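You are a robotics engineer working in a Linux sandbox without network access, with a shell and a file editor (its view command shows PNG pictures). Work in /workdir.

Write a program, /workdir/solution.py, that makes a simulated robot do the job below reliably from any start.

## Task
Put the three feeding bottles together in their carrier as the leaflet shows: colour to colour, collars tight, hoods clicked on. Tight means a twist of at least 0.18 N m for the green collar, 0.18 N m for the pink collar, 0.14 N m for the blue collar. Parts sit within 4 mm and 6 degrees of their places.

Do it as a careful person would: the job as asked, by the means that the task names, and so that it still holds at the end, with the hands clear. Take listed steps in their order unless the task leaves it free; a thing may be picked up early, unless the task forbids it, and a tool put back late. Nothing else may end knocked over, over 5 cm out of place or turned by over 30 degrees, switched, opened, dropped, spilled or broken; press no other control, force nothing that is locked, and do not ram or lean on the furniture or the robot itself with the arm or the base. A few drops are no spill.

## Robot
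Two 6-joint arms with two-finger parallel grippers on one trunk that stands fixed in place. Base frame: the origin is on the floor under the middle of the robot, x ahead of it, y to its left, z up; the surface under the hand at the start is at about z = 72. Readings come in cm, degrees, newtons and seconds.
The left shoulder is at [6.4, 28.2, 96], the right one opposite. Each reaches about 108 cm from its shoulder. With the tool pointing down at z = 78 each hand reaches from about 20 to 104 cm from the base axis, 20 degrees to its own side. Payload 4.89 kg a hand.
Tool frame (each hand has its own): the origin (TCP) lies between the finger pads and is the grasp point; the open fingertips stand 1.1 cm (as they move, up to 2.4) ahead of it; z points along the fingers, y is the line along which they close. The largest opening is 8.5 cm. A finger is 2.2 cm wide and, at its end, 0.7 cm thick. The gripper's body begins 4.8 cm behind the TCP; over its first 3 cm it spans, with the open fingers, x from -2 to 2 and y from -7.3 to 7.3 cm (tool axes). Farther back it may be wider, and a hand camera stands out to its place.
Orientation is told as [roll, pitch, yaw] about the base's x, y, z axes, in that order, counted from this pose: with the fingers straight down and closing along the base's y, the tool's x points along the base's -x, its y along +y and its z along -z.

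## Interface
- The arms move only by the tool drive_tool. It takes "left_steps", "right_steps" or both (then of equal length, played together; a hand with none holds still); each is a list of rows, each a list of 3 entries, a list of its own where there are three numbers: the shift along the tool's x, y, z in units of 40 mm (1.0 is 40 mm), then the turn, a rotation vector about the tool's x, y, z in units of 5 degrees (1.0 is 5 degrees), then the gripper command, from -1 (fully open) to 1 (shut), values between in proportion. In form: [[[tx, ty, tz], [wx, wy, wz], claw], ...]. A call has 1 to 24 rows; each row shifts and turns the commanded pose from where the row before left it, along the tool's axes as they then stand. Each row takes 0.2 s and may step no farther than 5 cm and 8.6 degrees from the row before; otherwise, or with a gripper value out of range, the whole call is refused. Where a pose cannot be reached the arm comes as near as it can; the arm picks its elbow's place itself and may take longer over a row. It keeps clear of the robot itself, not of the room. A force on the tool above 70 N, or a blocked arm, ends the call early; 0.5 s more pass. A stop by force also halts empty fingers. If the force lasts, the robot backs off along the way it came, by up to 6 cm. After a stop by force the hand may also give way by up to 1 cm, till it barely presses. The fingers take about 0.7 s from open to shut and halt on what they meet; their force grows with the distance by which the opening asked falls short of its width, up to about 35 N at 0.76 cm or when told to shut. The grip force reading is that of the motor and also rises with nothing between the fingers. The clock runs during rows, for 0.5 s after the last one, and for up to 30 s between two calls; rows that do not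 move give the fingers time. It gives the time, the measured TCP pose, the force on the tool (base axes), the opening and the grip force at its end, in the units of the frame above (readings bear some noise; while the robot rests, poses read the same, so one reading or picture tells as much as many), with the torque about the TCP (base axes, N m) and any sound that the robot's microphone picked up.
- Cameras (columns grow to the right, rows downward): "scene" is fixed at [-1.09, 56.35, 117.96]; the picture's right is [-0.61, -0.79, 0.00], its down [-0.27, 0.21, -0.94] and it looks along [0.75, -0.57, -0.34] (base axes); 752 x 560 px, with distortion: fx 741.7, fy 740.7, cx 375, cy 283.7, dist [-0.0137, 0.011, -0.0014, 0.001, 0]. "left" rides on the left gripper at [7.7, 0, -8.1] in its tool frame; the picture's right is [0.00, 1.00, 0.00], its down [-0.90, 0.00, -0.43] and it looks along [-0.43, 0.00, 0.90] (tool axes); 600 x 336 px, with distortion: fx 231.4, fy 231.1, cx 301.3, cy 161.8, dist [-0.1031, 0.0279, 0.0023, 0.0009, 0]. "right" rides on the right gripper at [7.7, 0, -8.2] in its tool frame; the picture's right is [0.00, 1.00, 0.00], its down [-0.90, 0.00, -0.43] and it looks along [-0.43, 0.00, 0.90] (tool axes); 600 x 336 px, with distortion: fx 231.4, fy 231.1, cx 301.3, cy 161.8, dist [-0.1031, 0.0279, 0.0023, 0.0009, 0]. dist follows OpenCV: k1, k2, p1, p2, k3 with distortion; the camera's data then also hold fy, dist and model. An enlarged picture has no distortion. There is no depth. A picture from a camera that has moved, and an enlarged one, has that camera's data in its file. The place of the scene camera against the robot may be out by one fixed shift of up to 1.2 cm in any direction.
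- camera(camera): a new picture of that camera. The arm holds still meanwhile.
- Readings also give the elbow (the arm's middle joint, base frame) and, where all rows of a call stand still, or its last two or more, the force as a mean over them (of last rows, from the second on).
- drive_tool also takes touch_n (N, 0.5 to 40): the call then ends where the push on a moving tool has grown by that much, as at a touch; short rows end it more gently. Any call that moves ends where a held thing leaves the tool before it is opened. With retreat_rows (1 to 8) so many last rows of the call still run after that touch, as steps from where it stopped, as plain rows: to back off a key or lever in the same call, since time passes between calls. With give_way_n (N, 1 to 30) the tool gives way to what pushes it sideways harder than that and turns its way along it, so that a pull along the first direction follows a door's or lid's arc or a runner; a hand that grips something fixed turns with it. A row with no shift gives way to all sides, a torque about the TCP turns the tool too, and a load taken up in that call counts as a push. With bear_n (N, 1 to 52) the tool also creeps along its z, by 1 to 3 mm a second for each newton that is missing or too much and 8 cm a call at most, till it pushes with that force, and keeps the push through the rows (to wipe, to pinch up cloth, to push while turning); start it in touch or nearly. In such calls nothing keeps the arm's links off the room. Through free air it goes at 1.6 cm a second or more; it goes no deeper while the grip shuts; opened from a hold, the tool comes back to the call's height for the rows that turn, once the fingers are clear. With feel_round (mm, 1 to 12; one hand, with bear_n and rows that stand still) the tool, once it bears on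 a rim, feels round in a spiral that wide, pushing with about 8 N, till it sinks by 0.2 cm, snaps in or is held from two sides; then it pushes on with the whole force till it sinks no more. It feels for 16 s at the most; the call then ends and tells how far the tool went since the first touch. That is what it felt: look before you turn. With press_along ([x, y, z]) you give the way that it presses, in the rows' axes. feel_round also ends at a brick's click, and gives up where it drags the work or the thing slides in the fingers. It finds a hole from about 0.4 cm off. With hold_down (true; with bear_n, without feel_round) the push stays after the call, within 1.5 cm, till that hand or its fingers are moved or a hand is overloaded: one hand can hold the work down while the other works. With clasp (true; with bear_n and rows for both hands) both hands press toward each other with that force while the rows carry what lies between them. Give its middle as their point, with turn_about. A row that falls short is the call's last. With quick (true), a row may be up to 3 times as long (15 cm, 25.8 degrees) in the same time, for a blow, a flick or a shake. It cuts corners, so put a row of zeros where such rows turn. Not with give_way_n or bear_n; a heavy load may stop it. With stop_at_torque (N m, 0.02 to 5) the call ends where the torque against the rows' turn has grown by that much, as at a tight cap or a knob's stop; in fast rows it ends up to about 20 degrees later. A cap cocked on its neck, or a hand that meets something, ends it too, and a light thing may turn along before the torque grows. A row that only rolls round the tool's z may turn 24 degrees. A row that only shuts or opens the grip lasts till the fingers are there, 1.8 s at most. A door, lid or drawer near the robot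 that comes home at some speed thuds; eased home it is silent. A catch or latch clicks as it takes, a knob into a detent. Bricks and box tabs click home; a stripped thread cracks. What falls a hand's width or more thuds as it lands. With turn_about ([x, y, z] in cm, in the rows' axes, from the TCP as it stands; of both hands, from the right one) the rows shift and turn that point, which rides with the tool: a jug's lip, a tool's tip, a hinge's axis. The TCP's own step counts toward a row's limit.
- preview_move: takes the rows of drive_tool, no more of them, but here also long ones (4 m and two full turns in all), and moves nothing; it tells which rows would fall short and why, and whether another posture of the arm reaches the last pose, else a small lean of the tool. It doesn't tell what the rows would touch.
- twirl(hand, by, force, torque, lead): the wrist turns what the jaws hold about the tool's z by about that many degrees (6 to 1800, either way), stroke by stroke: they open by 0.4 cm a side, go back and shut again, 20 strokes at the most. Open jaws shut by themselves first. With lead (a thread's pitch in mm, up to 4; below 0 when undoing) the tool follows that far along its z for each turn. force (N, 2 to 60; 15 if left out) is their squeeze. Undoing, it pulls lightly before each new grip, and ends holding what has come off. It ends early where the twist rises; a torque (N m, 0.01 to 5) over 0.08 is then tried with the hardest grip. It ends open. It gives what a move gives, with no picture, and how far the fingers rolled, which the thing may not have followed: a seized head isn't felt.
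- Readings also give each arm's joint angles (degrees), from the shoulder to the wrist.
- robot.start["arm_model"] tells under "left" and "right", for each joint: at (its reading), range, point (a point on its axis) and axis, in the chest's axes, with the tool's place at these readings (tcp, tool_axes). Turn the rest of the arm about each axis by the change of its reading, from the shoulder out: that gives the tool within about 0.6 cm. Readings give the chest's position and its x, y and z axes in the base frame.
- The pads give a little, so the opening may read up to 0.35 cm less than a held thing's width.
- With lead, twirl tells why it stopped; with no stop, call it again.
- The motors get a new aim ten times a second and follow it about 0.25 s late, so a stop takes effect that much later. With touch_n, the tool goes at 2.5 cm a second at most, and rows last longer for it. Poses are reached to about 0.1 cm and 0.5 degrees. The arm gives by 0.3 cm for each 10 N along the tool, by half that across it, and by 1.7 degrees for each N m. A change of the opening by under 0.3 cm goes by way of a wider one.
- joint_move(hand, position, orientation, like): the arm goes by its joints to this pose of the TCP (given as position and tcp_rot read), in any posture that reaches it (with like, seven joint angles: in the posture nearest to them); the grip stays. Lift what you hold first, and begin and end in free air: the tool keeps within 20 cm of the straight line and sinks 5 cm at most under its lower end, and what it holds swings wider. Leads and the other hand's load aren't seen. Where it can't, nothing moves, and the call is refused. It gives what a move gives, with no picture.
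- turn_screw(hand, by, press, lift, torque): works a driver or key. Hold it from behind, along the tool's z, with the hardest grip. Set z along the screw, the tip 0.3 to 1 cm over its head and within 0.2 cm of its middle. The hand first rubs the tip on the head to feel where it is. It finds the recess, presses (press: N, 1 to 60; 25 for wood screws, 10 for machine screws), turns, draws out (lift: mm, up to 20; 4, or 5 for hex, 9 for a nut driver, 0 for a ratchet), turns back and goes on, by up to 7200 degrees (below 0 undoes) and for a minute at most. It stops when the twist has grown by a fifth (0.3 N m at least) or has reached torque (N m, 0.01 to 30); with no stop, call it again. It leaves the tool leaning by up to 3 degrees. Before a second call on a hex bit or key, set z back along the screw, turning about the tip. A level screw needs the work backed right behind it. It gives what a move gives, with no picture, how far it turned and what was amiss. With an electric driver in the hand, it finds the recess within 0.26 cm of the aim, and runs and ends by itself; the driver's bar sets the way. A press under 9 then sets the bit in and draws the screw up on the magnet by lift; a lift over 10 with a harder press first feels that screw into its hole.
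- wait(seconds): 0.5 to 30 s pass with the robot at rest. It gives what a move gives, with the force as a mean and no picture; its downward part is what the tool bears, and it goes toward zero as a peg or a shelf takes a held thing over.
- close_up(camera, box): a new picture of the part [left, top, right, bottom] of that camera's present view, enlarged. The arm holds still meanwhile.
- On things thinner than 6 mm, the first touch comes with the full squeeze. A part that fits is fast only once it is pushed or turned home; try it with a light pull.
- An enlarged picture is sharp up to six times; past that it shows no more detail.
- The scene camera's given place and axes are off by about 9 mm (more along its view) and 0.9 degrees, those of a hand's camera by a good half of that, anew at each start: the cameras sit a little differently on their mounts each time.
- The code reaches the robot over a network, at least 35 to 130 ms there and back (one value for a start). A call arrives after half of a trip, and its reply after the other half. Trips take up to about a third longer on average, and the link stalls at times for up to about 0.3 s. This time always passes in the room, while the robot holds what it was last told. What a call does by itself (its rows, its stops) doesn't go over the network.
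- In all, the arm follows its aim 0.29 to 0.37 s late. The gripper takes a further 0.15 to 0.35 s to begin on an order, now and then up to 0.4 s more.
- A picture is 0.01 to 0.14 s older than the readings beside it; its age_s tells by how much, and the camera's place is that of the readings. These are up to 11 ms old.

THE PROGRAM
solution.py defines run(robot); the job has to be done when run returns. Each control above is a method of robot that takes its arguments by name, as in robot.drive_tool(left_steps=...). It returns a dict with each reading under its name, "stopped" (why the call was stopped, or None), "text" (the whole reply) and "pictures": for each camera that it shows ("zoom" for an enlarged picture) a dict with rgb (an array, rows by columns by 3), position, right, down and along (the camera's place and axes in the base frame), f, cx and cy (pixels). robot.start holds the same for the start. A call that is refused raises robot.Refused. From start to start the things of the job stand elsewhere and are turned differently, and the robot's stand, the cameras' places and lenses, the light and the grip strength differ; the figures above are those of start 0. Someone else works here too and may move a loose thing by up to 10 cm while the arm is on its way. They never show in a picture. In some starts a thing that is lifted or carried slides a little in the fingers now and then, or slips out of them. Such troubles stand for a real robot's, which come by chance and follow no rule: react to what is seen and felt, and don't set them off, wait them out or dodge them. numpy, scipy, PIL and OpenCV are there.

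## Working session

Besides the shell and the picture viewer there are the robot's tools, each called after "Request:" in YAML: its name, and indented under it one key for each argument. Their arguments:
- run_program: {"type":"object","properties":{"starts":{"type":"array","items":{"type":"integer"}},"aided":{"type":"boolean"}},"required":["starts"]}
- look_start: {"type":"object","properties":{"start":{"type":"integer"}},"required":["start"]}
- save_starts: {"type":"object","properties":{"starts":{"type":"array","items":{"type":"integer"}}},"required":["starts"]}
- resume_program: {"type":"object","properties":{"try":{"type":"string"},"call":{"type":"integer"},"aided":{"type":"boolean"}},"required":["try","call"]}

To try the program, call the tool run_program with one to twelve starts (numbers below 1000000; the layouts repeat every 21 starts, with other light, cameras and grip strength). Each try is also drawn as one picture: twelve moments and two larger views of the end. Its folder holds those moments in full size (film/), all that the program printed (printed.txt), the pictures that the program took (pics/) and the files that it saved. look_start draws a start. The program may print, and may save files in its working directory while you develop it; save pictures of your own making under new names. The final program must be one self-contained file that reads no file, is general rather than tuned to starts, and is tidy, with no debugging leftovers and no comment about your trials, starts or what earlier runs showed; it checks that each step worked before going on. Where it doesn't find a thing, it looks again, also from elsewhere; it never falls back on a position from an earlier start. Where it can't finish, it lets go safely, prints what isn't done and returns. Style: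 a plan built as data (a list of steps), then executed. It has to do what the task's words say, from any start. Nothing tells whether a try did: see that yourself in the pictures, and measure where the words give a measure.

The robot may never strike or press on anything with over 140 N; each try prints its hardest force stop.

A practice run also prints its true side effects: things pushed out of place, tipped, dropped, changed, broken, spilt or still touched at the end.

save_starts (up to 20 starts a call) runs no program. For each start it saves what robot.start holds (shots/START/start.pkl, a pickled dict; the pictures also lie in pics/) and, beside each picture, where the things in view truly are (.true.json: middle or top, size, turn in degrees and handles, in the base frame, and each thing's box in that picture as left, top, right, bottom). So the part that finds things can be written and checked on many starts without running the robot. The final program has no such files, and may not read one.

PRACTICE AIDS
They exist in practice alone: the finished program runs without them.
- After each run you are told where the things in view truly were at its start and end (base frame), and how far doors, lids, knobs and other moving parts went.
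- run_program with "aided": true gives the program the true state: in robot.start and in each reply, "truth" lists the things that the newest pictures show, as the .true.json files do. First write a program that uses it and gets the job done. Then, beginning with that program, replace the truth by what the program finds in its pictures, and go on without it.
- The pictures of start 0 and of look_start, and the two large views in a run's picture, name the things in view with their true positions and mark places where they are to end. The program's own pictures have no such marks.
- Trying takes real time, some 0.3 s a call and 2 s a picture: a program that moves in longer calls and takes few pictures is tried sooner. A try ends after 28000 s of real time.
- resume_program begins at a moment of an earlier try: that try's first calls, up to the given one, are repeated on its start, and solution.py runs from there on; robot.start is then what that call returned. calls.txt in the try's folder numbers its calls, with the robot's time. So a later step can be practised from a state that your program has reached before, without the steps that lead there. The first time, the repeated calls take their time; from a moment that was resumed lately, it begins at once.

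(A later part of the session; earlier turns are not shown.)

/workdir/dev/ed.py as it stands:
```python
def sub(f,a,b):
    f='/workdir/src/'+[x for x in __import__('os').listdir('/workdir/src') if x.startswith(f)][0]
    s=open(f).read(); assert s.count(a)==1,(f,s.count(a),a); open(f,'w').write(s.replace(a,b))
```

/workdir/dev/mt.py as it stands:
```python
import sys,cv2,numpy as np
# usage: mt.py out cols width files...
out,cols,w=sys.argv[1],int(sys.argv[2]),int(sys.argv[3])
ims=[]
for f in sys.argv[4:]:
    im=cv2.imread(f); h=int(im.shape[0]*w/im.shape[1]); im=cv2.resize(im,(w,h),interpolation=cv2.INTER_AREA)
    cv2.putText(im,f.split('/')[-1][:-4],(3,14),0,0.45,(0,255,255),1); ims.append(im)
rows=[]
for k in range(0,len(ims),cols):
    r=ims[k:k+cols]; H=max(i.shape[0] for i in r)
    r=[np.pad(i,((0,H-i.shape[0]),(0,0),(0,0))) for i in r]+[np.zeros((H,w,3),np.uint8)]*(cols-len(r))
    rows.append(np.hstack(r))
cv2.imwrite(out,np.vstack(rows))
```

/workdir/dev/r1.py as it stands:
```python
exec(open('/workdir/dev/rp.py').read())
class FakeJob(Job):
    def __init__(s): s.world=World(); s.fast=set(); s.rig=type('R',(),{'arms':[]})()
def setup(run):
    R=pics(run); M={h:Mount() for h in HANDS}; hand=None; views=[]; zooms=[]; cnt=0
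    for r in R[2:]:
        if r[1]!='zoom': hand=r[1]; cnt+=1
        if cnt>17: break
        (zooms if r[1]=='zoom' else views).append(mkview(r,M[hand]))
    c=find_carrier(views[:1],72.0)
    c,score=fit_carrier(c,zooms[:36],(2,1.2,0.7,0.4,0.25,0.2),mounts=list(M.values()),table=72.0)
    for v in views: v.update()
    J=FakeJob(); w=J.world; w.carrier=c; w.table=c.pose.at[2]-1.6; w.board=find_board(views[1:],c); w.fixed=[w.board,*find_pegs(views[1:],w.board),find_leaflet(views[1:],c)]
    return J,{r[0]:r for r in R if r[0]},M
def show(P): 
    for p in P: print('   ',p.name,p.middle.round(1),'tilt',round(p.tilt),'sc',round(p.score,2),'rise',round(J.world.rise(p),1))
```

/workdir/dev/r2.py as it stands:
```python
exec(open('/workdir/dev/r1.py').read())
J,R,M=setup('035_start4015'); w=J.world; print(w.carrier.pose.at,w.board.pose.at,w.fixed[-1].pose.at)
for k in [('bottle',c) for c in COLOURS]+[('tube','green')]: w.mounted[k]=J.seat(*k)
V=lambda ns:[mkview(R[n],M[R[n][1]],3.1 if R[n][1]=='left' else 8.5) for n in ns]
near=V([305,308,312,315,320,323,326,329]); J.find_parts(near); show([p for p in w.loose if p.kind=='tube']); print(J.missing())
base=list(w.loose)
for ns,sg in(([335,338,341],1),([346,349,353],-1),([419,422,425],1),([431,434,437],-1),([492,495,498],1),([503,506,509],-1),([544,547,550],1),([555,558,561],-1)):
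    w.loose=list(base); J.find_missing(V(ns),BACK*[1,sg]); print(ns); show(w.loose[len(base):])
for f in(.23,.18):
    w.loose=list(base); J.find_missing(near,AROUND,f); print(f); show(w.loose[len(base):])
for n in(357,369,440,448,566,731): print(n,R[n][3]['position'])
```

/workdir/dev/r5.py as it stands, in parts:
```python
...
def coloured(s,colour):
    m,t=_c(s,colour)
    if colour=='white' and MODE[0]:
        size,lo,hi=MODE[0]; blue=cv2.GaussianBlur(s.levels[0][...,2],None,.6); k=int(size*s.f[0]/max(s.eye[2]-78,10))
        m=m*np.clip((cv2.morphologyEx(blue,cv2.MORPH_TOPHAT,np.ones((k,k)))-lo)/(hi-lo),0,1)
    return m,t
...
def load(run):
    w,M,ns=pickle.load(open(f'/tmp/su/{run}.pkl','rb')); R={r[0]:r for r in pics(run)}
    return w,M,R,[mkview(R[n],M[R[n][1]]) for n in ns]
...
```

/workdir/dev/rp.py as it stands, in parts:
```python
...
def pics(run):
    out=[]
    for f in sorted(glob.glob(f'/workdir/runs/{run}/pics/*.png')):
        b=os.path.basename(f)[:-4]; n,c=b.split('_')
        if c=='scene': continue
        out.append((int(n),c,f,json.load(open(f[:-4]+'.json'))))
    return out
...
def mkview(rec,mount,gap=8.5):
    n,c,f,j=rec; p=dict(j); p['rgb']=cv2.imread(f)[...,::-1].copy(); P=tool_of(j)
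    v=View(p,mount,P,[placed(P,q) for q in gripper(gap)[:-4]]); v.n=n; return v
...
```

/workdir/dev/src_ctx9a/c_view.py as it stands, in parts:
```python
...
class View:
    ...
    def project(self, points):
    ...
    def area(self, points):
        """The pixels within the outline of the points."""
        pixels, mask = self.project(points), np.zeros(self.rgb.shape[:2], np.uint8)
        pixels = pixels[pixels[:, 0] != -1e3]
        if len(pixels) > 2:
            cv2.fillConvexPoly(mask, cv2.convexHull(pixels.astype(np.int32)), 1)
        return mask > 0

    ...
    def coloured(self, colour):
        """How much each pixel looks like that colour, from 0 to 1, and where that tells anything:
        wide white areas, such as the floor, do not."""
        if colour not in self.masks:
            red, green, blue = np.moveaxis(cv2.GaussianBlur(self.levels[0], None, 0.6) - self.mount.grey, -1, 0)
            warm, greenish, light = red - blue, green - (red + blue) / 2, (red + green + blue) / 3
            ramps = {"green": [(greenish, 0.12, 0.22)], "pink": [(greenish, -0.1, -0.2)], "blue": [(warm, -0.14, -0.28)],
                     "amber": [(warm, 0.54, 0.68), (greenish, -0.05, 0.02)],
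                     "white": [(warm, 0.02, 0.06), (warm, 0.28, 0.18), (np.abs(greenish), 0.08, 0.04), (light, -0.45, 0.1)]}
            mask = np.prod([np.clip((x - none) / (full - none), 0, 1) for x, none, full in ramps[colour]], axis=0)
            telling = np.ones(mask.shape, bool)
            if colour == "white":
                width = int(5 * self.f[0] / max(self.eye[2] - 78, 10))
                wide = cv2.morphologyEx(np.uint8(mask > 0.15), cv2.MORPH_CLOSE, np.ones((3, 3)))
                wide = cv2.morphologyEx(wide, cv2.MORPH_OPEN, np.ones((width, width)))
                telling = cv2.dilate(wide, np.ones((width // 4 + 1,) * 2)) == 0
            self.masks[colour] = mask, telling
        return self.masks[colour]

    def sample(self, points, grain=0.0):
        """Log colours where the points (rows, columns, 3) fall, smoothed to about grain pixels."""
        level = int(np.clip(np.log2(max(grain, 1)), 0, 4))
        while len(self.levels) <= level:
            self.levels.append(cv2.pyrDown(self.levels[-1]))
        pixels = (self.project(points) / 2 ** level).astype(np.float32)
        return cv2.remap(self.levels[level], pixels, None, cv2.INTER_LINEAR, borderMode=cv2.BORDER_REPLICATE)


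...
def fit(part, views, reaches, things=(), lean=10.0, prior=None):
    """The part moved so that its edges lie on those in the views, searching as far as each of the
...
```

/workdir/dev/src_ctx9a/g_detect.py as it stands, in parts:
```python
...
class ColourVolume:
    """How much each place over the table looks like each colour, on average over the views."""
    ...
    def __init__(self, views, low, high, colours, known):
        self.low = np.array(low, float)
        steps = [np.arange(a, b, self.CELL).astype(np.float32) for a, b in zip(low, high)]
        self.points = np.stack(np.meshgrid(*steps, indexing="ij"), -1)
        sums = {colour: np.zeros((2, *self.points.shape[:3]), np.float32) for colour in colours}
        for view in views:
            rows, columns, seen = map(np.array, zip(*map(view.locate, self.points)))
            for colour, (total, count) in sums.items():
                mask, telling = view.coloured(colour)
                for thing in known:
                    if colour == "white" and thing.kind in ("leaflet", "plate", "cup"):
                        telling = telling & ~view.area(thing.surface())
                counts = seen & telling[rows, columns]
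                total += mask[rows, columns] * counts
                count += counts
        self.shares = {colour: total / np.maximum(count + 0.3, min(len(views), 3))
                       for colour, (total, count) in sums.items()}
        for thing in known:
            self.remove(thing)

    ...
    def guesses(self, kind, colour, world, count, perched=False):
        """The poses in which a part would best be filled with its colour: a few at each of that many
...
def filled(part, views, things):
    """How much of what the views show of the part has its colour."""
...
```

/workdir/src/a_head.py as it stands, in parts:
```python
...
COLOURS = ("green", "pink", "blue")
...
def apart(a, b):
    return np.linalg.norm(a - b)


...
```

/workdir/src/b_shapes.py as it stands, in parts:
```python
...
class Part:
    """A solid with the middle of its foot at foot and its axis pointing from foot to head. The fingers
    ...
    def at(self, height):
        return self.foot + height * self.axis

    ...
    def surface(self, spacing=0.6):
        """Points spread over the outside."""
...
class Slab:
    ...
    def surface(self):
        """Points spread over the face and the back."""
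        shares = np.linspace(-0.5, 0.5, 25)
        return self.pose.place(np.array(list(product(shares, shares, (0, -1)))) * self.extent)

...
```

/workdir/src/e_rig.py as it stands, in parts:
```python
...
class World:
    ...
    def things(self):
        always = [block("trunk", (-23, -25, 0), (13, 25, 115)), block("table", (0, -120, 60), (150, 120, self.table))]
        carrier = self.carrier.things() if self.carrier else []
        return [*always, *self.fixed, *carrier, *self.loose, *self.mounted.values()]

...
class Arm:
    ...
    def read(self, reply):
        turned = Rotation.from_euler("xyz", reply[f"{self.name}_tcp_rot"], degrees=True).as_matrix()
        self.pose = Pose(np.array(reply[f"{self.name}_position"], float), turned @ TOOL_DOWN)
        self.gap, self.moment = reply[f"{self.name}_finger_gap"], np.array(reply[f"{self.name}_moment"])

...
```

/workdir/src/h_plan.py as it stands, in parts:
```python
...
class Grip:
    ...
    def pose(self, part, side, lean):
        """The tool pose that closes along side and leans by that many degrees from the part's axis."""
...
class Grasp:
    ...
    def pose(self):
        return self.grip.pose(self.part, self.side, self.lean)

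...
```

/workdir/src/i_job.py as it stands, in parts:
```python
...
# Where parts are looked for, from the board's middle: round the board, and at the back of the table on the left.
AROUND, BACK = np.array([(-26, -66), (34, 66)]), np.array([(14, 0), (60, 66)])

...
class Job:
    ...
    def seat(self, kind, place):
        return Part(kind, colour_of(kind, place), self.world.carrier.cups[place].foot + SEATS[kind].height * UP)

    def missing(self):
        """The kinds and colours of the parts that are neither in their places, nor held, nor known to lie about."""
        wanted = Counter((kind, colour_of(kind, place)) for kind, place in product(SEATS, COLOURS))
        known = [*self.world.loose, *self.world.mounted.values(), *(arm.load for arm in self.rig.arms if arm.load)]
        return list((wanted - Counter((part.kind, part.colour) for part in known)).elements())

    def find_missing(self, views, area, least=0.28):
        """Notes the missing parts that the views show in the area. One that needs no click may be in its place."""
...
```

```bash
cd /workdir; cat dev/drop.py; echo ------; cat dev/dbg.py; echo -----; cat dev/sim.py; cat dev/stress.sh; ls runs | tail -20
```

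```text
# ---- practice only: lets a carried part go at random moments, to exercise the recovery
DROPS=3; _drive=Rig.drive; DR={'left':DROPS,'rng':None}
def drive(s,arm,aims,preview=False,**o):
    if DR['rng'] is None and s.world.board is not None: DR['rng']=np.random.default_rng(int(s.world.board.pose.at[0]*1e5+SEED)); DR['next']=DR['rng'].integers(1,RATE)
    if arm.load and DR['left'] and not o and all(isinstance(a,Pose) for a in aims):
        if DR['next']<len(aims):
            k=DR['next']; DR['next']=DR['rng'].integers(RATE//4,RATE); DR['left']-=1; load=arm.load; ask=arm.asked
            log(f'DROP #{SPY.n}',load.name,r2(aims[k].carried(load).middle),round(aims[k].carried(load).tilt),__import__('sys')._getframe(1).f_code.co_name)
            if k and _drive(s,arm,aims[:k],preview): return True
            arm.load=None; arm.asked=arm.gap+.9; _drive(s,arm,aims[k:k+5]); _drive(s,arm,[arm.aim,ask])
            raise Changed(f'the {load.name} has left the fingers')
        DR['next']-=len(aims)
    return _drive(s,arm,aims,preview,**o)
Rig.drive=drive; SEED=1; RATE=420
wrap(Job,'find_missing',lambda r,v,a,l=.28:f'{a[0]} {l} missing {JOB.missing()}' if JOB.missing() or a[0][0]>0 else None)
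------

# ---- development logging
import pickle, time
RESUME=None
LOG=open('log.txt','w'); VIEWS=[]; TRUTH={}
def log(*a): print(*a,file=LOG,flush=True)
def r2(x): return np.round(x,2).tolist()
def terr(p):
    n=p.kind if p.kind in('teat','tube') else p.colour
    C=[t for t in TRUTH.get('now') or [] if n in t['name'] and t['name'].split()[-1]==p.kind]
    if not C: return ''
    t=min(C,key=lambda t:apart(np.array(t['centre']),p.middle))
    return f"ERR {r2(p.middle-t['centre'])} tilt {p.tilt:.1f}/{t['tilt']}"
class Spy:
    def __init__(s,r): s.r=r; s.start=r.start; s.n=0; s.t=0
    def __getattr__(s,k):
        f=getattr(s.r,k)
        if not callable(f) or isinstance(f,type): return f
        def g(**kw):
            t0=time.time(); r=f(**kw); WALL[k]+=time.time()-t0; s.n+=1; s.t=r.get('time',s.t)
            if k in('camera','close_up'): TRUTH['now']=(r.get('truth') or [])+(TRUTH['last'] if TRUTH.get('n')==s.n-1 else []); TRUTH['last']=r.get('truth') or []; TRUTH['n']=s.n; TRUTH['pic']=r['pictures'].get('zoom') or r['pictures'][kw['camera']]
            elif k=='preview_move':
                if 'short' in r['text']: log('    PREVIEW',r['text'][:300])
            else:
                ex=[l[:110] for l in r['text'].split('\n') if not l.startswith(('left_','right_','chest','time')) and 'joints allow a turn' not in l and l.strip()]
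                h='left' if 'left_steps' in kw else 'right'; o={a:b for a,b in kw.items() if 'steps' not in a and a!='press_along'}
                if ex or VERB: log('    #',s.n,h,o,r[h+'_position'],'gap',r[h+'_finger_gap'],'F',r[h+'_ft_force'],'M',r[h+'_moment'],ex)
            return r
        return g
VERB=False; WALL=Counter(); SET=[]
def wrap(cls,name,show):
    f=getattr(cls,name)
    def g(*a,**k):
        r=f(*a,**k)
        m=show(r,*a[1:],**k)
        if m is not None: log(f'  {name} #{SPY.n} t{SPY.t:.0f}',m)
        return r
    g.__name__=name; setattr(cls,name,g)
_fit=fit; _look=Rig.look; LAST={}
def fit(part,views,*a,**k):
    r=_fit(part,views,*a,**k); LAST['fit']=r
    if len(views)<3: VIEWS.append(dict(n=SPY.n,who=__import__('sys')._getframe(1).f_code.co_name,guess=(part.kind,part.colour,part.foot,part.axis,0,part.pinch),got=(r.foot,r.axis,r.score),views=[v.rec for v in views],truth=TRUTH.get('now')))
    return r
def look(s,arm,*a,**k):
    v=_look(s,arm,*a,**k); pic=dict(TRUTH['pic']); pic['rgb']=cv2.imencode('.jpg',pic['rgb'],[1,97])[1]
    v.rec=dict(n=SPY.n,hand=arm.name,pic=pic,pose=(arm.pose.at,arm.pose.axes),gap=arm.gap,pieces=[p.astype(np.float32) for p in v.pieces],zoom=bool(a)); ALL.append(v.rec)
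    return v
Rig.look=look; ALL=[]
wrap(Job,'sight_loose',lambda r,p,v:f'{r.name} sc {r.score:.2f} d {r2(r.middle-p.middle)} {terr(r)}')
wrap(Job,'sight_standing',lambda r,p,v:f'{r.name} sc {r.score:.2f} d {r2(r.middle-p.middle)} {terr(r)}')
wrap(Job,'sight_load',lambda r,a:f"gap {a.gap} sc {LAST['fit'].score:.2f} change {r:.2f} {terr(a.pose.carried(a.load))}")
wrap(Job,'inspect',lambda r,s:f'{r.name} sc {r.score:.2f} d {r2(r.middle-s.middle)} {terr(r)}')
wrap(Job,'lower',lambda r,a,g,s:f'{r} short {a.pose.carried(a.load).foot[2]-s.foot[2]:.2f} off {r2((a.pose.at-g.at)[:2])} F {r2(a.force)} gap {a.gap}')
_feel=Rig.feel_in
def feel(s,a,f):
    p=a.pose.at; _feel(s,a,f); log('  feel moved',r2(a.pose.at-p))
Rig.feel_in=feel
wrap(Job,'close_on',lambda _,r,w:f'{r.arm.name} w{r.grip.width} gap {r.arm.gap} lean {r.lean}')
wrap(Job,'screw_down',lambda r,t,an,p:f'{r} turned {JOB.turned[p]}')
wrap(Job,'stroke',lambda r,a,s,an,t:f'{r} {an} M {r2(a.moment)} F {r2(a.force)}' if r[1] or VERB else None)
wrap(Job,'find_parts',lambda r,v:' '.join(f'{p.kind[:2]}{p.score:.2f}' for p in JOB.world.loose))
_note=Job.note
def note(s,t): log(f'TROUBLE #{SPY.n}',t); _note(s,t)
Job.note=note
_init=Job.__init__
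def state(j): return dict(world=j.world,arms=[{k:v for k,v in a.__dict__.items() if k!='lens'} for a in j.rig.arms],job={k:v for k,v in j.__dict__.items() if k not in('world','rig','tried')})
def plain(x,memo):
    if id(x) in memo: return memo[id(x)]
    if isinstance(x,dict): return {k:plain(v,memo) for k,v in x.items()}
    if isinstance(x,(list,tuple)): return type(x)(plain(v,memo) for v in x)
    if type(x).__name__ in('World','Part','Pose','Slab','Dot','Carrier','Mount','Grip'): memo[id(x)]=o={'__c':type(x).__name__}; o['d']=plain(x.__dict__,memo); return o
    return x
def fancy(x,memo):
    if isinstance(x,dict) and '__c' in x:
        if id(x) not in memo: memo[id(x)]=o=object.__new__(globals()[x['__c']]); o.__dict__.update(fancy(x['d'],memo))
        return memo[id(x)]
    if isinstance(x,dict): return {k:fancy(v,memo) for k,v in x.items()}
    if isinstance(x,(list,tuple)): return type(x)(fancy(v,memo) for v in x)
    return x
STATES={}
def snap():
    STATES[SPY.n]=pickle.loads(pickle.dumps(plain(state(JOB),{})))
def before(name):
    f=getattr(Job,name)
    def g(*a,**k): snap(); log(f'>{name} #{SPY.n}',*[x for x in a[1:] if isinstance(x,str)]); return f(*a,**k)
    g.__name__=name; setattr(Job,name,g); return f,g
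_m=dict(before(n) for n in('put','tighten','survey','set_aside','make_room','clear_space'))
PLAN=[replace(s,action=_m[s.action]) for s in PLAN]
_settle=Rig.settle
def settle(s,arm,goal,*a):
    e=apart(arm.pose.at,goal.at); n=SPY.n; _settle(s,arm,goal,*a); SET.append((__import__('sys')._getframe(1).f_code.co_name,a,round(e,2),round(apart(arm.pose.at,goal.at),2),SPY.n-n))
Rig.settle=settle
def init(s,r):
    global JOB; JOB=s
    if RESUME:
        r.start=dict(r.start,pictures=pickle.load(open('/workdir/shots/0/start.pkl','rb'))['pictures'])
    _init(s,r)
    if RESUME:
        D=pickle.load(open(f'/workdir/runs/{RESUME[0]}/fits.pkl','rb')); S=fancy(D['states'][RESUME[1]],{}); SPY.n=RESUME[1]
        s.world.__dict__.update(S['world'].__dict__); s.__dict__.update(S['job'])
        for a,d,l in zip(s.rig.arms,S['arms'],D['lens']): a.__dict__.update(d); a.lens=l; a.read(r.start)
Job.__init__=init
_run=run
def run(robot):
    global SPY; SPY=Spy(robot); t=time.process_time()
    try: _run(SPY)
    finally:
        log('cpu',round(time.process_time()-t),'calls',SPY.n,'time',SPY.t)
        log('wall',{k:round(v) for k,v in WALL.items()})
        pickle.dump(dict(states=STATES,lens=[a.lens for a in JOB.rig.arms],settles=SET,fits=VIEWS,all=ALL,mounts={a.name:(a.mount.shift,a.mount.turn,a.mount.grey) for a in JOB.rig.arms}),open('fits.pkl','wb'))
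_read=Arm.read
def read(s,r): _read(s,r); s.force=np.array(r[f'{s.name}_ft_force'])
Arm.read=read
-----
# logic mock: sim.py [event=...] starts
import glob,pickle,sys,time,copy
for f in sorted(glob.glob('/workdir/src/*.py')): exec(compile(open(f).read(),f,'exec'))
sys.path.insert(0,'/workdir/dev'); from mock import Mock
class Sim(Mock):
    Refused=KeyboardInterrupt
    def __init__(s,n,opt):
        Mock.__init__(s,n%20); D=pickle.load(open(f'/workdir/dev/worlds/{n}.pkl','rb')); s.opt=opt; s.rng=np.random.default_rng(int(opt.get('seed',0))+n)
        w=s.w=World(); w.carrier=Carrier(Pose(D['c'],np.eye(3)),COLOURS); w.board=Slab('board','slate',Pose(D['c']+[-6,0,-.6],np.eye(3)),np.array([30,74,1.]))
        s.pegs=[Part('peg','grey',w.board.pose.place([-9,y,0])) for y in(17,24.5,32)]; s.leaf=Slab('leaflet','paper',Pose(*D['leaf']),np.array([29.7,42,17.]))
        w.fixed=[w.board,s.leaf]+s.pegs; w.loose=[Part(*a) for a in D['parts']]; s.held={}; s.twist=Counter(); s.gap={h:8.5 for h in HANDS}; s.hits=Counter(); s.r.update(stopped=None,text=''); s.picks=0; s.seated=set()
    def rest(s,p,tilt=None,radius=8):
        for k in range(200):
            t=s.rng.choice(RESTS[p.kind] if s.opt.get('any') or p.kind in('hood','collar') else RESTS[p.kind][p.kind=='tube':2]) if tilt is None else tilt; ax=turn(heading(s.rng.uniform(0,360)),t)@UP
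            q=Part(p.kind,p.colour,np.r_[p.middle[:2]+s.rng.uniform(-1,1,2)*radius*(1+k/50),0]-ax*p.solid.height/2,ax); X=q.surface(); q.foot=q.foot+UP*((s.w.ground(X)-X[:,2]).max()); X=q.surface()
            if X[:,0].min()>s.w.board.pose.at[0]-19 and all(o is p or o.kind in GROUND or o.distance(X).min()>.5 for o in s.w.things()): break
        p.foot,p.axis=q.foot,q.axis; print('   sim: put',p.name,'at',p.middle.round(1),'tilt',round(p.tilt))
    def drive_tool(s,**k):
        h='left' if 'left_steps' in k else 'right'; stop=None; text=''; s.calls+=1; assert 0<len(k[h+'_steps'])<=24
        for row in k[h+'_steps']:
            old=Pose(*s.P[h]); t=s.t; Mock.drive_tool(s,**{h+'_steps':[row]}); s.t=t+.2; s.calls-=1; P=Pose(*s.P[h]); ask=(1-row[2])*4.25
            if posture(h,P).spare<0: s.hits['joint']+=1
            if h in s.held:
                p,rel,wd=s.held[h]
                if ask>wd: del s.held[h]; s.drop(p)
                elif p in s.seated and ('stop_at_torque' in k or len(s.held)==2 and p.kind in('collar','bottle')):
                    if p.kind=='collar': s.twist[p]+=bearing(old.axes[:,0]@turn(UP,bearing(P.axes[:,0]))); s.r[h+'_moment']=[0,0,max(0,s.twist[p]-700)*.03]; stop=stop or('stop_at_torque' in k and s.twist[p]>704)
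                else:
                    q=P.carried(rel); p.foot,p.axis=q.foot,q.axis; s.seated.discard(p)
                    floor=min([c.foot[2]+SEATS[p.kind].height for c in s.w.carrier.cups.values() if apart(c.foot[:2],p.foot[:2])<1] or [p.foot[2]+(s.w.ground(p.surface())-p.surface()[:,2]).max()])
                    if 'touch_n' in k and p.foot[2]<floor:
                        d=UP*(floor-p.foot[2]); p.foot=p.foot+d; s.P[h]=(P.at+d,P.axes); s.r[h+'_position']=(P.at+d).tolist(); stop='touch'; text='heard: snap'*(p.kind=='hood')
                    elif P.at[2]>88 and s.rng.random()<float(s.opt.get('drop',0)) and p.kind in s.opt.get('kind',p.kind):
                        del s.held[h]; s.rest(p,int(s.opt['tilt']) if 'tilt' in s.opt else None); stop='left'
            elif ask<s.gap[h]-.2:
                for p in s.w.loose:
                    rel=P.relative(p); X=rel.surface(.15); X=X[(abs(X[:,0])<1.1)&(X[:,2]<fingertip(ask+(.45 if p.kind=='tube' else 1.3))-.03)&(X[:,2]>-1.6)&(abs(X[:,1])<s.gap[h]/2+.1)]
                    if len(X) and np.ptp(X[:,1])>ask+.25: s.held[h]=(p,rel,np.ptp(X[:,1])-.05); break
            s.gap[h]=s.r[h+'_finger_gap']=max(ask,s.held[h][2]) if h in s.held else ask
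            if h not in s.held: s.r[h+'_moment']=[0,0,0]
            H=hull(h,Pose(*s.P[h]),s.gap[h])
            for o,d in s.w.distances(H).items():
                if d<-.1 and not any(o is v[0] for v in s.held.values()): s.hits[o.kind]+=1
            o=HANDS[h=='left']
            if distance_between(H,hull(o,Pose(*s.P[o]),s.gap[o]))<0: s.hits['arms']+=1
            if stop: break
        s.t+=.6; return dict(s.r,stopped=stop or None,text=text,time=s.t)
    def drop(s,p):
        if any(v[0] is p for v in s.held.values()): return
        for c in s.w.carrier.cups.values():
            if apart(c.foot[:2],p.foot[:2])<1: p.foot=c.foot+UP*(SEATS[p.kind].height-.6*(s.twist[p]>700)); p.axis=UP; s.seated.add(p); return
        if min(abs(p.tilt-t) for t in RESTS[p.kind])>5: s.rest(p,0 if p.tilt<{'hood':44,'teat':56,'collar':68}.get(p.kind,20) else RESTS[p.kind][1],.5)
        else: print('   sim: set down',p.name,p.middle.round(1),round(p.tilt))
    def camera(s,camera):
        if s.calls>40 and s.rng.random()<float(s.opt.get('move',0)):
            L=[p for p in s.w.loose if p not in s.seated and not any(v[0] is p for v in s.held.values())]
            if L: p=min(L,key=lambda p:apart(p.middle,s.P[camera][0])); s.rest(p,0 if p.tilt<45 else RESTS[p.kind][1],7)
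        return Mock.camera(s,camera)
def fit(part,views,reaches,*a,**k):
    if part.kind in('cup','peg'): return replace(part,score=.5)
    t=min((p for p in S.w.loose if p.name==part.name),key=lambda p:apart(p.middle,part.middle))
    return replace(t,foot=t.foot.copy(),score=.5) if apart(t.middle,part.middle)<reaches[0]+.3 else replace(part,score=0.05)
def filled(part,views,others=()): return .8*(fit(part,views,[1.5]).score>.3)
def detect(wanted,views,world,*a):
    free=[p for p in S.w.loose if p not in S.seated and not any(v[0] is p for v in S.held.values())]; n=Counter(wanted); out=[]
    for p in free:
        if n[p.kind,p.colour]: n[p.kind,p.colour]-=1; out.append(replace(p,foot=p.foot.copy(),score=.5))
    return out
find_carrier=lambda *a:S.w.carrier; fit_carrier=lambda *a,**k:(S.w.carrier,.5); find_board=lambda *a:S.w.board; find_pegs=lambda *a:S.pegs; find_leaflet=lambda *a:S.leaf
_J=Job.__init__
def init(s,r):
    global J; J=s; _J(s,r)
Job.__init__=init
def why(w,arm,stands,work):
    sp=min(posture(arm.name,s[0]).spare for s in stands)
    if sp<4: return -9,f'joint{sp:.0f}'
    X=np.concatenate([hull(arm.name,*s) for s in stands]); a=X[X[:,1]*SIDE[arm.name]<0]
    if len(a) and distance_between(a,parked_beside(arm.name))<ROOMY: return -8,'parked'
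    d={t:v for t,v in w.distances(X).items() if t is not work}
    return round(min(d.values()),2),' '.join(f'{t.kind}{v:.1f}' for t,v in d.items() if v<.1)
def explain():
    w=J.world; kind=next(s.part[0] for s in PLAN if not J.has(s))
    for part in [p for p in w.loose if p.kind==kind]:
        print('  why',part.name,(part.middle-w.carrier.pose.at).round(1),part.axis.round(2),'c',w.carrier.pose.at.round())
        level=unit(np.cross(part.axis,UP) if part.tilt>5 else heading(90))
        for grip in GRIPS[kind]:
            R=[]
            for arm,lean,spin in product(J.rig.arms,range(-150,151,10),range(0,360,15)):
                side=turn(part.axis,spin)@level
                if nominal_load(kind,grip,lean) and angle_between(turn(side,lean)@part.axis,UP)<65:
                    g=Grasp(arm,part,grip,side,lean); P=g.pose
                    R.append((*why(w,arm,[(P,grip.width),(P.shifted(LIFT*UP),grip.width,P.relative(part))]+[(P.backed(b),grip.wide) for b in np.linspace(0,g.depth+HOVER,5)],part),arm.name[0],lean,spin))
            print('    ',grip.width,grip.low,sum(r[0]>.08 for r in R),[(float(r[0]),*r[1:]) for r in sorted(R,reverse=True)[:3]])
opt=dict(a.split('=') for a in sys.argv[1:] if '=' in a)
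TRIES=int(opt.get('tries',TRIES))
for n in [int(a) for a in sys.argv[1:] if '=' not in a]:
    S=Sim(n,opt); t=time.time(); run(S); print('==',n,'seated',len(S.seated),'calls',S.calls,'t',round(S.t),'hits',dict(S.hits),'cpu',round(time.time()-t),flush=True)
    if not all(map(J.has,PLAN)): explain()
#!/bin/bash
# stress.sh tag from to [opts]
export OMP_NUM_THREADS=1; tag=$1; a=$2; b=$3; shift 3
seq $a $b | xargs -P2 -I{} sh -c "timeout 1200 python /workdir/dev/sim.py $* {} > /tmp/st/${tag}_{}.txt 2>&1"
031_start3016
032_start3004
033_start3005
033_start3011
034_start3007
034_start3009
034_start3013
034_start3015
034_start3017
034_start3019
034_start3021
034_start3023
035_start4011
035_start4012
035_start4013
035_start4014
035_start4015
035_start4016
035_start4017
035_start4018
```

```bash
cd /workdir; cat > /tmp/e.py <<'EOF'
exec(open('/workdir/dev/ed.py').read())
sub('c','''    def sample(self, points, grain=0.0):''','''    def slim(self):
        """How much each pixel looks like a part of something thin and light, from 0 to 1. A patch of sun does not."""
        blue, width = cv2.GaussianBlur(self.levels[0][..., 2], None, 0.6), int(4 * self.f[0] / max(self.eye[2] - 78, 10))
        return np.clip(cv2.morphologyEx(blue, cv2.MORPH_TOPHAT, np.ones((width, width))) / 0.15 - 1, 0, 1)

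    def sample(self, points, grain=0.0):''')
sub('g','''                for thing in known:
                    if colour == "white" and thing.kind in ("leaflet", "plate", "cup"):
                        telling = telling & ~view.area(thing.surface())
''','''                if colour == "white":
                    light = [view.area(thing.surface()) for thing in known if thing.kind in ("leaflet", "plate", "cup")]
                    mask, telling = mask * view.slim(), telling & ~np.any(light, axis=0)
''')
sub('i','np.array([(14, 0), (60, 66)])','np.array([(14, 0), (48, 66)])')
EOF
python /tmp/e.py; cat dev/rp.py; cat > dev/r6.py <<'EOF'
# re-runs find_parts on cached set-ups and compares with the cached result
exec(open('/workdir/dev/r1.py').read())
import time
for run in sys.argv[1:]:
    w,M,ns=pickle.load(open(f'/tmp/su/{run}.pkl','rb')); R={r[0]:r for r in pics(run)}; V=[mkview(R[n],M[R[n][1]]) for n in ns]
    J=FakeJob(); J.world=w; old=[p for p in w.loose if p.kind=='tube']; w.loose=[p for p in w.loose if p.kind!='tube']; t=time.time()
    J.find_missing(V,AROUND); new=[p for p in w.loose if p.kind=='tube']
    print(run,J.missing(),[(round(float(p.score),2),round(float(min(apart(p.middle,o.middle)+apart(p.axis,o.axis) for o in old)),1)) for p in new],round(time.time()-t),flush=True)
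EOF
(cat /tmp/runs.txt | OMP_NUM_THREADS=1 xargs -P2 -n11 python dev/r6.py > /tmp/r6.txt 2>&1 &) ; sleep 120; cat /tmp/r6.txt
```

```text
# offline replay from a run's saved pictures (no dbg needed)
exec(open('/workdir/dev/vis.py').read())
import os
def pics(run):
    out=[]
    for f in sorted(glob.glob(f'/workdir/runs/{run}/pics/*.png')):
        b=os.path.basename(f)[:-4]; n,c=b.split('_')
        if c=='scene': continue
        out.append((int(n),c,f,json.load(open(f[:-4]+'.json'))))
    return out
def tool_of(j):
    ax=np.array([j['right'],j['down'],j['along']]).T; u,_,v=np.linalg.svd(ax); ax=u@v
    T=ax@CAMERA.axes.T
    return Pose(np.array(j['position'])-T@CAMERA.at,T)
def mkview(rec,mount,gap=8.5):
    n,c,f,j=rec; p=dict(j); p['rgb']=cv2.imread(f)[...,::-1].copy(); P=tool_of(j)
    v=View(p,mount,P,[placed(P,q) for q in gripper(gap)[:-4]]); v.n=n; return v
def calibrated(run):
    R=pics(run); M={h:Mount() for h in HANDS}; hand=None; views=[]; zooms=[]; cnt=0
    for r in R[2:]:
        if r[1]!='zoom': hand=r[1]; cnt+=1
        if cnt>17: break
        (zooms if r[1]=='zoom' else views).append(mkview(r,M[hand]))
    c=find_carrier(views[:1],72.0)
    c,score=fit_carrier(c,zooms[:36],(2,1.2,0.7,0.4,0.25,0.2),mounts=list(M.values()),table=72.0)
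    for v in views: v.update()
    b=find_board(views,c)
    return {r[0]:r for r in R if r[0]},M,c,score
024_start25 [] [(0.64, 0.0), (0.53, 0.0), (0.45, 0.0)] 3
023_start10 [] [(0.63, 0.0), (0.62, 0.0), (0.58, 0.0)] 3
024_start26 [] [(0.65, 0.0), (0.58, 0.0), (0.45, 0.0)] 3
023_start12 [] [(0.56, 0.0), (0.51, 0.0), (0.46, 0.0)] 3
024_start28 [] [(0.58, 0.0), (0.58, 0.0), (0.56, 0.0)] 3
023_start13 [] [(0.62, 0.0), (0.59, 0.0), (0.46, 0.0)] 3
024_start30 [] [(0.55, 0.0), (0.47, 0.0), (0.47, 0.0)] 3
023_start15 [] [(0.51, 0.0), (0.49, 0.0), (0.49, 0.0)] 3
024_start36 [] [(0.5, 0.0), (0.49, 0.0), (0.45, 0.0)] 3
023_start17 [] [(0.63, 0.0), (0.57, 0.0), (0.41, 0.0)] 6
024_start37 [] [(0.59, 0.0), (0.59, 0.0), (0.5, 0.0)] 3
023_start18 [] [(0.55, 0.0), (0.51, 0.0), (0.47, 0.0)] 2
024_start39 [] [(0.58, 0.0), (0.53, 0.0), (0.5, 0.0)] 3
023_start19 [] [(0.6, 0.0), (0.54, 0.0), (0.47, 0.0)] 2
025_start24 [] [(0.49, 0.0), (0.45, 0.0), (0.45, 0.0)] 2
023_start6 [] [(0.47, 0.0), (0.45, 0.0), (0.44, 0.0)] 2
025_start27 [] [(0.44, 0.0), (0.43, 0.0), (0.42, 0.0)] 4
024_start21 [] [(0.59, 0.0), (0.43, 0.0), (0.4, 0.0)] 3
025_start29 [] [(0.51, 0.0), (0.47, 0.0), (0.45, 0.0)] 3
024_start22 [] [(0.61, 0.0), (0.61, 0.0), (0.45, 0.0)] 3
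025_start31 [] [(0.64, 0.0), (0.62, 0.0), (0.61, 0.0)] 3
024_start23 [] [(0.6, 0.0), (0.58, 0.0), (0.55, 0.0)] 3
026_start20 [] [(0.63, 0.0), (0.62, 0.0), (0.54, 0.0)] 3
025_start32 [] [(0.58, 0.0), (0.51, 0.0), (0.45, 0.0)] 3
025_start33 [] [(0.54, 0.0), (0.47, 0.0), (0.45, 0.0)] 2
027_start1008 [] [(0.56, 0.0), (0.39, 0.0), (0.39, 0.0)] 4
025_start38 [] [(0.63, 0.0), (0.56, 0.0), (0.42, 0.0)] 4
027_start1009 [] [(0.64, 0.0), (0.61, 0.0), (0.47, 0.0)] 3
027_start1012 [] [(0.66, 0.0), (0.5, 0.0), (0.46, 0.0)] 2
025_start49 [] [(0.58, 0.0), (0.58, 0.0), (0.56, 0.0)] 3
026_start1010 [] [(0.57, 0.0), (0.53, 0.0), (0.44, 0.0)] 3
027_start1013 [] [(0.58, 18.9), (0.57, 0.0), (0.44, 0.0)] 3
027_start1014 [] [(0.57, 0.0), (0.55, 0.0), (0.54, 0.0)] 3
026_start1017 [] [(0.52, 0.0), (0.49, 0.0), (0.42, 0.0)] 4
027_start1018 [] [(0.62, 0.0), (0.6, 0.0), (0.58, 0.0)] 3
026_start1021 [] [(0.59, 0.0), (0.52, 0.1), (0.44, 0.0)] 3
027_start1020 [] [(0.52, 0.0), (0.42, 0.1), (0.42, 0.1)] 3
026_start1022 [] [(0.6, 0.0), (0.59, 0.0), (0.43, 0.0)] 3
027_start1024 [] [(0.58, 0.0), (0.58, 0.0), (0.48, 0.0)] 3
026_start1023 [] [(0.49, 0.0), (0.48, 0.0), (0.47, 0.0)] 3
031_start3004 [] [(0.62, 0.0), (0.59, 0.0), (0.44, 0.0)] 2
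026_start1026 [] [(0.57, 0.0), (0.5, 0.0), (0.5, 0.0)] 3
031_start3006 [] [(0.46, 0.0), (0.45, 0.0), (0.43, 0.0)] 2
026_start1027 [] [(0.61, 0.0), (0.55, 0.0), (0.47, 0.0)] 3
031_start3008 [] [(0.67, 0.0), (0.58, 0.0), (0.44, 0.0)] 4
034_start3021 [] [(0.56, 0.0), (0.5, 0.1), (0.48, 0.0)] 3
031_start3010 [] [(0.6, 0.0), (0.58, 0.0), (0.57, 0.0)] 4
034_start3023 [] [(0.62, 0.0), (0.6, 0.0), (0.52, 0.0)] 3
035_start4011 [] [(0.58, 0.0), (0.48, 0.0), (0.44, 0.0)] 2
031_start3012 [] [(0.52, 0.0), (0.5, 0.0), (0.49, 0.0)] 3
035_start4012 [] [(0.63, 0.0), (0.55, 0.0), (0.41, 0.0)] 4
031_start3014 [] [(0.59, 0.0), (0.56, 0.0), (0.41, 0.0)] 4
035_start4013 [] [(0.59, 0.0), (0.58, 0.0), (0.46, 0.0)] 3
031_start3016 [] [(0.58, 0.0), (0.57, 0.0), (0.46, 0.0)] 4
035_start4014 [] [(0.47, 0.0), (0.46, 0.0), (0.44, 0.0)] 2
034_start3007 [] [(0.65, 0.0), (0.49, 0.0), (0.47, 0.0)] 2
035_start4015 [] [(0.44, 0.0), (0.41, 24.0), (0.35, 12.9)] 5
034_start3009 [] [(0.49, 0.0), (0.47, 0.0), (0.47, 0.0)] 3
035_start4016 [] [(0.68, 0.0), (0.65, 0.0), (0.53, 0.0)] 3
034_start3013 [] [(0.57, 0.0), (0.55, 0.0), (0.55, 0.0)] 3
035_start4017 [] [(0.51, 0.0), (0.49, 0.0), (0.49, 0.0)] 2
034_start3015 [] [(0.55, 0.0), (0.45, 0.0), (0.44, 0.0)] 2
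034_start3017 [] [(0.57, 0.0), (0.57, 0.1), (0.44, 0.0)] 2
035_start4018 [] [(0.59, 0.0), (0.56, 0.0), (0.5, 0.0)] 3
034_start3019 [] [(0.59, 0.0), (0.56, 0.0), (0.48, 0.0)] 2
```

```bash
cd /workdir; cat > /tmp/c.py <<'EOF'
exec(open('/workdir/dev/r1.py').read())
for run in ('027_start1013','035_start4015'):
    w,M,ns=pickle.load(open(f'/tmp/su/{run}.pkl','rb')); R={r[0]:r for r in pics(run)}; V=[mkview(R[n],M[R[n][1]]) for n in ns]
    J=FakeJob(); J.world=w; w.loose=[p for p in w.loose if p.kind!='tube']
    J.find_missing(V,AROUND); show([p for p in w.loose if p.kind=='tube']); lay=int(run.split('start')[1])%21
    print('true'); show([Part(*a) for a in pickle.load(open(f'/workdir/dev/worlds/{lay}.pkl','rb'))['parts'] if a[0]=='tube'])
EOF
python /tmp/c.py; python dev/r2.py 2>&1 | head -60
```

```text
    white tube [58.  19.7 74.3] tilt 80 sc 0.58 rise 0.1
    white tube [44.4  5.8 73.8] tilt 88 sc 0.57 rise 0.1
    white tube [40.5 19.  76.3] tilt 0 sc 0.45 rise 0.0
true
    white tube [57.9 19.7 74.3] tilt 80 sc 0.0 rise 0.2
    white tube [44.4  5.8 73.8] tilt 88 sc 0.0 rise 0.2
    white tube [40.5 19.1 76.4] tilt 0 sc 0.0 rise 0.1
    white tube [37.7 24.1 76.3] tilt 0 sc 0.44 rise -0.0
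    white tube [60.3 22.8 74.2] tilt 78 sc 0.42 rise 0.1
    white tube [36.4 37.  76.3] tilt 0 sc 0.35 rise 0.0
true
    white tube [60.4 22.7 74.3] tilt 81 sc 0.0 rise 0.1
    white tube [37.8 24.2 76.3] tilt 0 sc 0.0 rise -0.0
    white tube [36.6 37.  76.3] tilt 0 sc 0.0 rise -0.0
[59.547  2.088 73.558] [53.537  2.041 72.958] [81.327  2.9   85.208]
[('tube', 'white'), ('tube', 'white')]
[335, 338, 341]
[346, 349, 353]
    white tube [101.4 -58.1  79.2] tilt 109 sc 0.41 rise 4.4
    white tube [ 96.6 -54.7  83.9] tilt 107 sc 0.37 rise 9.2
[419, 422, 425]
[431, 434, 437]
[492, 495, 498]
[503, 506, 509]
[544, 547, 550]
[555, 558, 561]
0.23
0.18
357 [93.06, -47.09, 87.23]
369 [98.02, -58.97, 97.75]
440 [105.52, -42.54, 95.67]
448 [93.7, -30.58, 91.0]
566 [104.09, -32.64, 93.32]
731 [94.45, 73.79, 91.95]
```

```bash
cd /workdir; cat runs/035_start4015/printed.txt | head -30; ls runs/035_start4015; cd runs/035_start4015/pics; python ../../../dev/mt.py /workdir/dev/o.png 2 600 305_left.png 308_left.png 312_left.png 315_left.png 320_right.png 323_right.png 326_right.png 329_right.png
```

```text
Trying to put the tube at the pink mark: the white tube has left the fingers.
Trying to put the tube at the pink mark: there is no way to bring the white tube to its place.
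Trying to get ready: the white tube needs another grasp.
Trying to put the tube at the blue mark: there is no way to bring the white tube to its place.
Trying to get ready: the white tube needs another grasp.
Trying to put the tube at the blue mark: there is no way to bring the white tube to its place.
Trying to get ready: the white tube needs another grasp.
Trying to put the tube at the pink mark: there is no way to bring the white tube to its place.
Trying to get ready: the white tube needs another grasp.
Trying to put the tube at the pink mark: there is no way to bring the white tube to its place.
Trying to get ready: the white tube is not where it was.
Trying to put the tube at the blue mark: the white tube needs another grasp.
Trying to put the tube at the blue mark: the white tube needs another grasp.
Trying to put the tube at the pink mark: the white tube needs another grasp.
Trying to put the tube at the pink mark: the fingers met something at the white tube.
Trying to put the tube at the blue mark: the white tube needs another grasp.
Trying to put the tube at the blue mark: the white tube needs another grasp.
Trying to put the tube at the pink mark: there is no way to bring the white tube to its place.
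Trying to get ready: the white tube is not where it was.
Trying to put the tube at the blue mark: there is no way to bring the white tube to its place.
Trying to get ready: the white tube needs another grasp.
Trying to put the tube at the blue mark: there is no way to bring the white tube to its place.
Trying to get ready: the white tube needs another grasp.
Trying to put the tube at the blue mark: there is no way to bring the white tube to its place.
Trying to get ready: the white tube needs another grasp.
Trying to put the tube at the blue mark: there is no way to bring the white tube to its place.
Trying to get ready: the white tube needs another grasp.
Trying to put the tube at the blue mark: there is no way to bring the white tube to its place.
Trying to put the tube at the blue mark: there is no way to bring the white tube to its place.
Not done: put the tube at the blue mark; put the teat at the green mark; put the teat at the pink mark; put the teat at the blue mark; put the collar at the green mark; put the collar at the pink mark; put the collar at the blue mark; tighten the collar at the green mark; tighten the collar at the pink mark; tighten the collar at the blue mark; put the hood at the green mark; put the hood at the pink mark; put the hood at the blue mark
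calls.txt
film
film.png
pics
printed.txt
solution.py
```

View /workdir/dev/o.png

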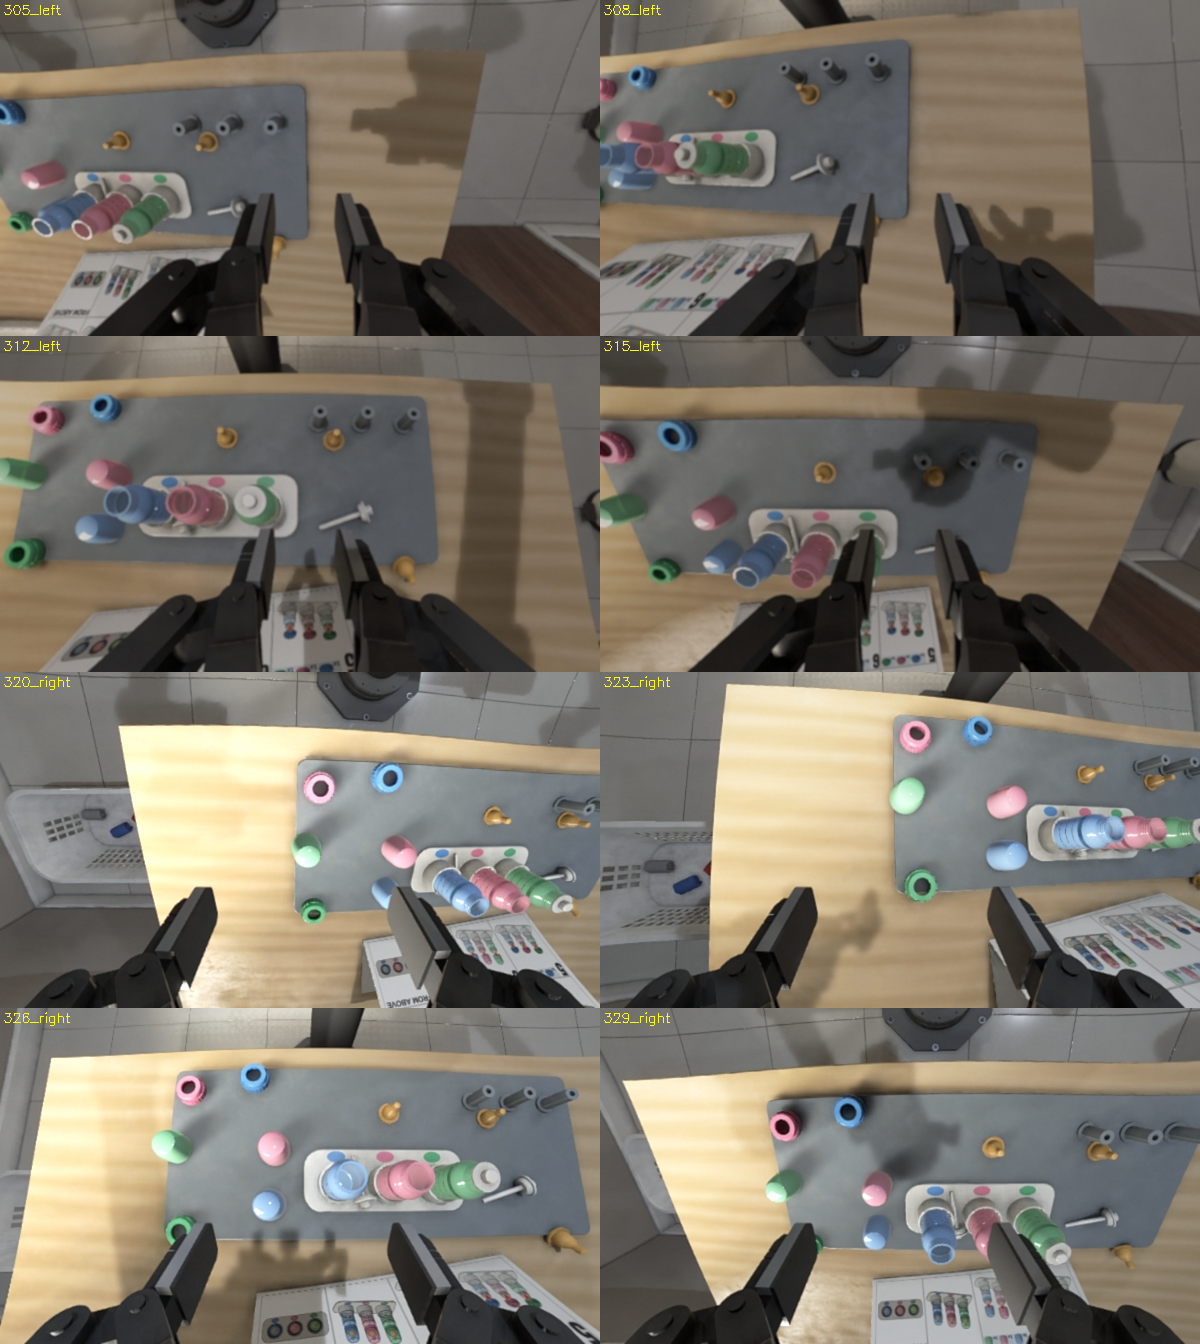

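```bash
cd /workdir; cat > /tmp/c.py <<'EOF'
exec(open('/workdir/dev/r1.py').read())
run='035_start4015'
w,M,ns=pickle.load(open(f'/tmp/su/{run}.pkl','rb')); R={r[0]:r for r in pics(run)}
J=FakeJob(); J.world=w
for k in [('bottle',c) for c in COLOURS]+[('tube','green')]: w.mounted[k]=J.seat(*k)
w.loose=[p for p in w.loose if p.kind not in('tube','bottle')]
V=[mkview(R[n],M[R[n][1]],3.1 if R[n][1]=='left' else 8.5) for n in [305,308,312,315,320,323,326,329]]
c=w.board.pose.at[:2]+AROUND
vol=ColourVolume(V,[*c.min(0),w.table+.25],[*c.max(0),84],{'white'},w.things()); G=vol.guesses('tube','white',w,5); show(G)
T=Part('tube','white',np.zeros(3))
T=[Part(*a) for a in pickle.load(open(f'/workdir/dev/worlds/4.pkl','rb'))['parts'] if a[0]=='tube'][0]
f=fit(T,V,(.7,.4),w.things(),5); show([f]); print([round(filled(f,[v],w.things()),2) for v in V])
print(vol.shares['white'][tuple(np.rint((f.at(np.arange(0,9)[:,None])-vol.low)/.5).astype(int).T)].round(2))
out=[]
for v in V:
    p=v.project(f.middle).astype(int); m,t=v.coloured('white'); t=t&~np.any([v.area(x.surface()) for x in w.things() if x.kind in('leaflet','plate','cup')],axis=0)
    col=[]
    for im in (v.rgb,np.uint8(np.dstack([m,m,m])*255),np.uint8(np.dstack([v.slim()]*3)*255),np.uint8(np.dstack([t]*3)*255)):
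        im=np.pad(im,((60,60),(60,60),(0,0))); col.append(cv2.resize(im[p[1]+20:p[1]+100,p[0]+20:p[0]+100],(160,160),interpolation=0))
    out.append(np.vstack(col))
cv2.imwrite('dev/o.png',np.hstack(out)[...,::-1])
print({h:M[h].grey for h in M})
EOF
python /tmp/c.py
```

```text
    white tube [61.  23.2 74.3] tilt 80 sc 0.67 rise 0.1
[np.float32(0.66), np.float32(0.6), np.float32(0.57), np.float32(0.57), np.float32(0.44), np.float32(0.17), np.float32(0.5), np.float32(0.34)]
[0.01 0.56 0.4  0.45 0.57 0.24 0.3  0.41 0.46]
{'left': array([4.744, 4.763, 4.772], dtype=float32), 'right': array([4.85, 4.9 , 4.93], dtype=float32)}
```

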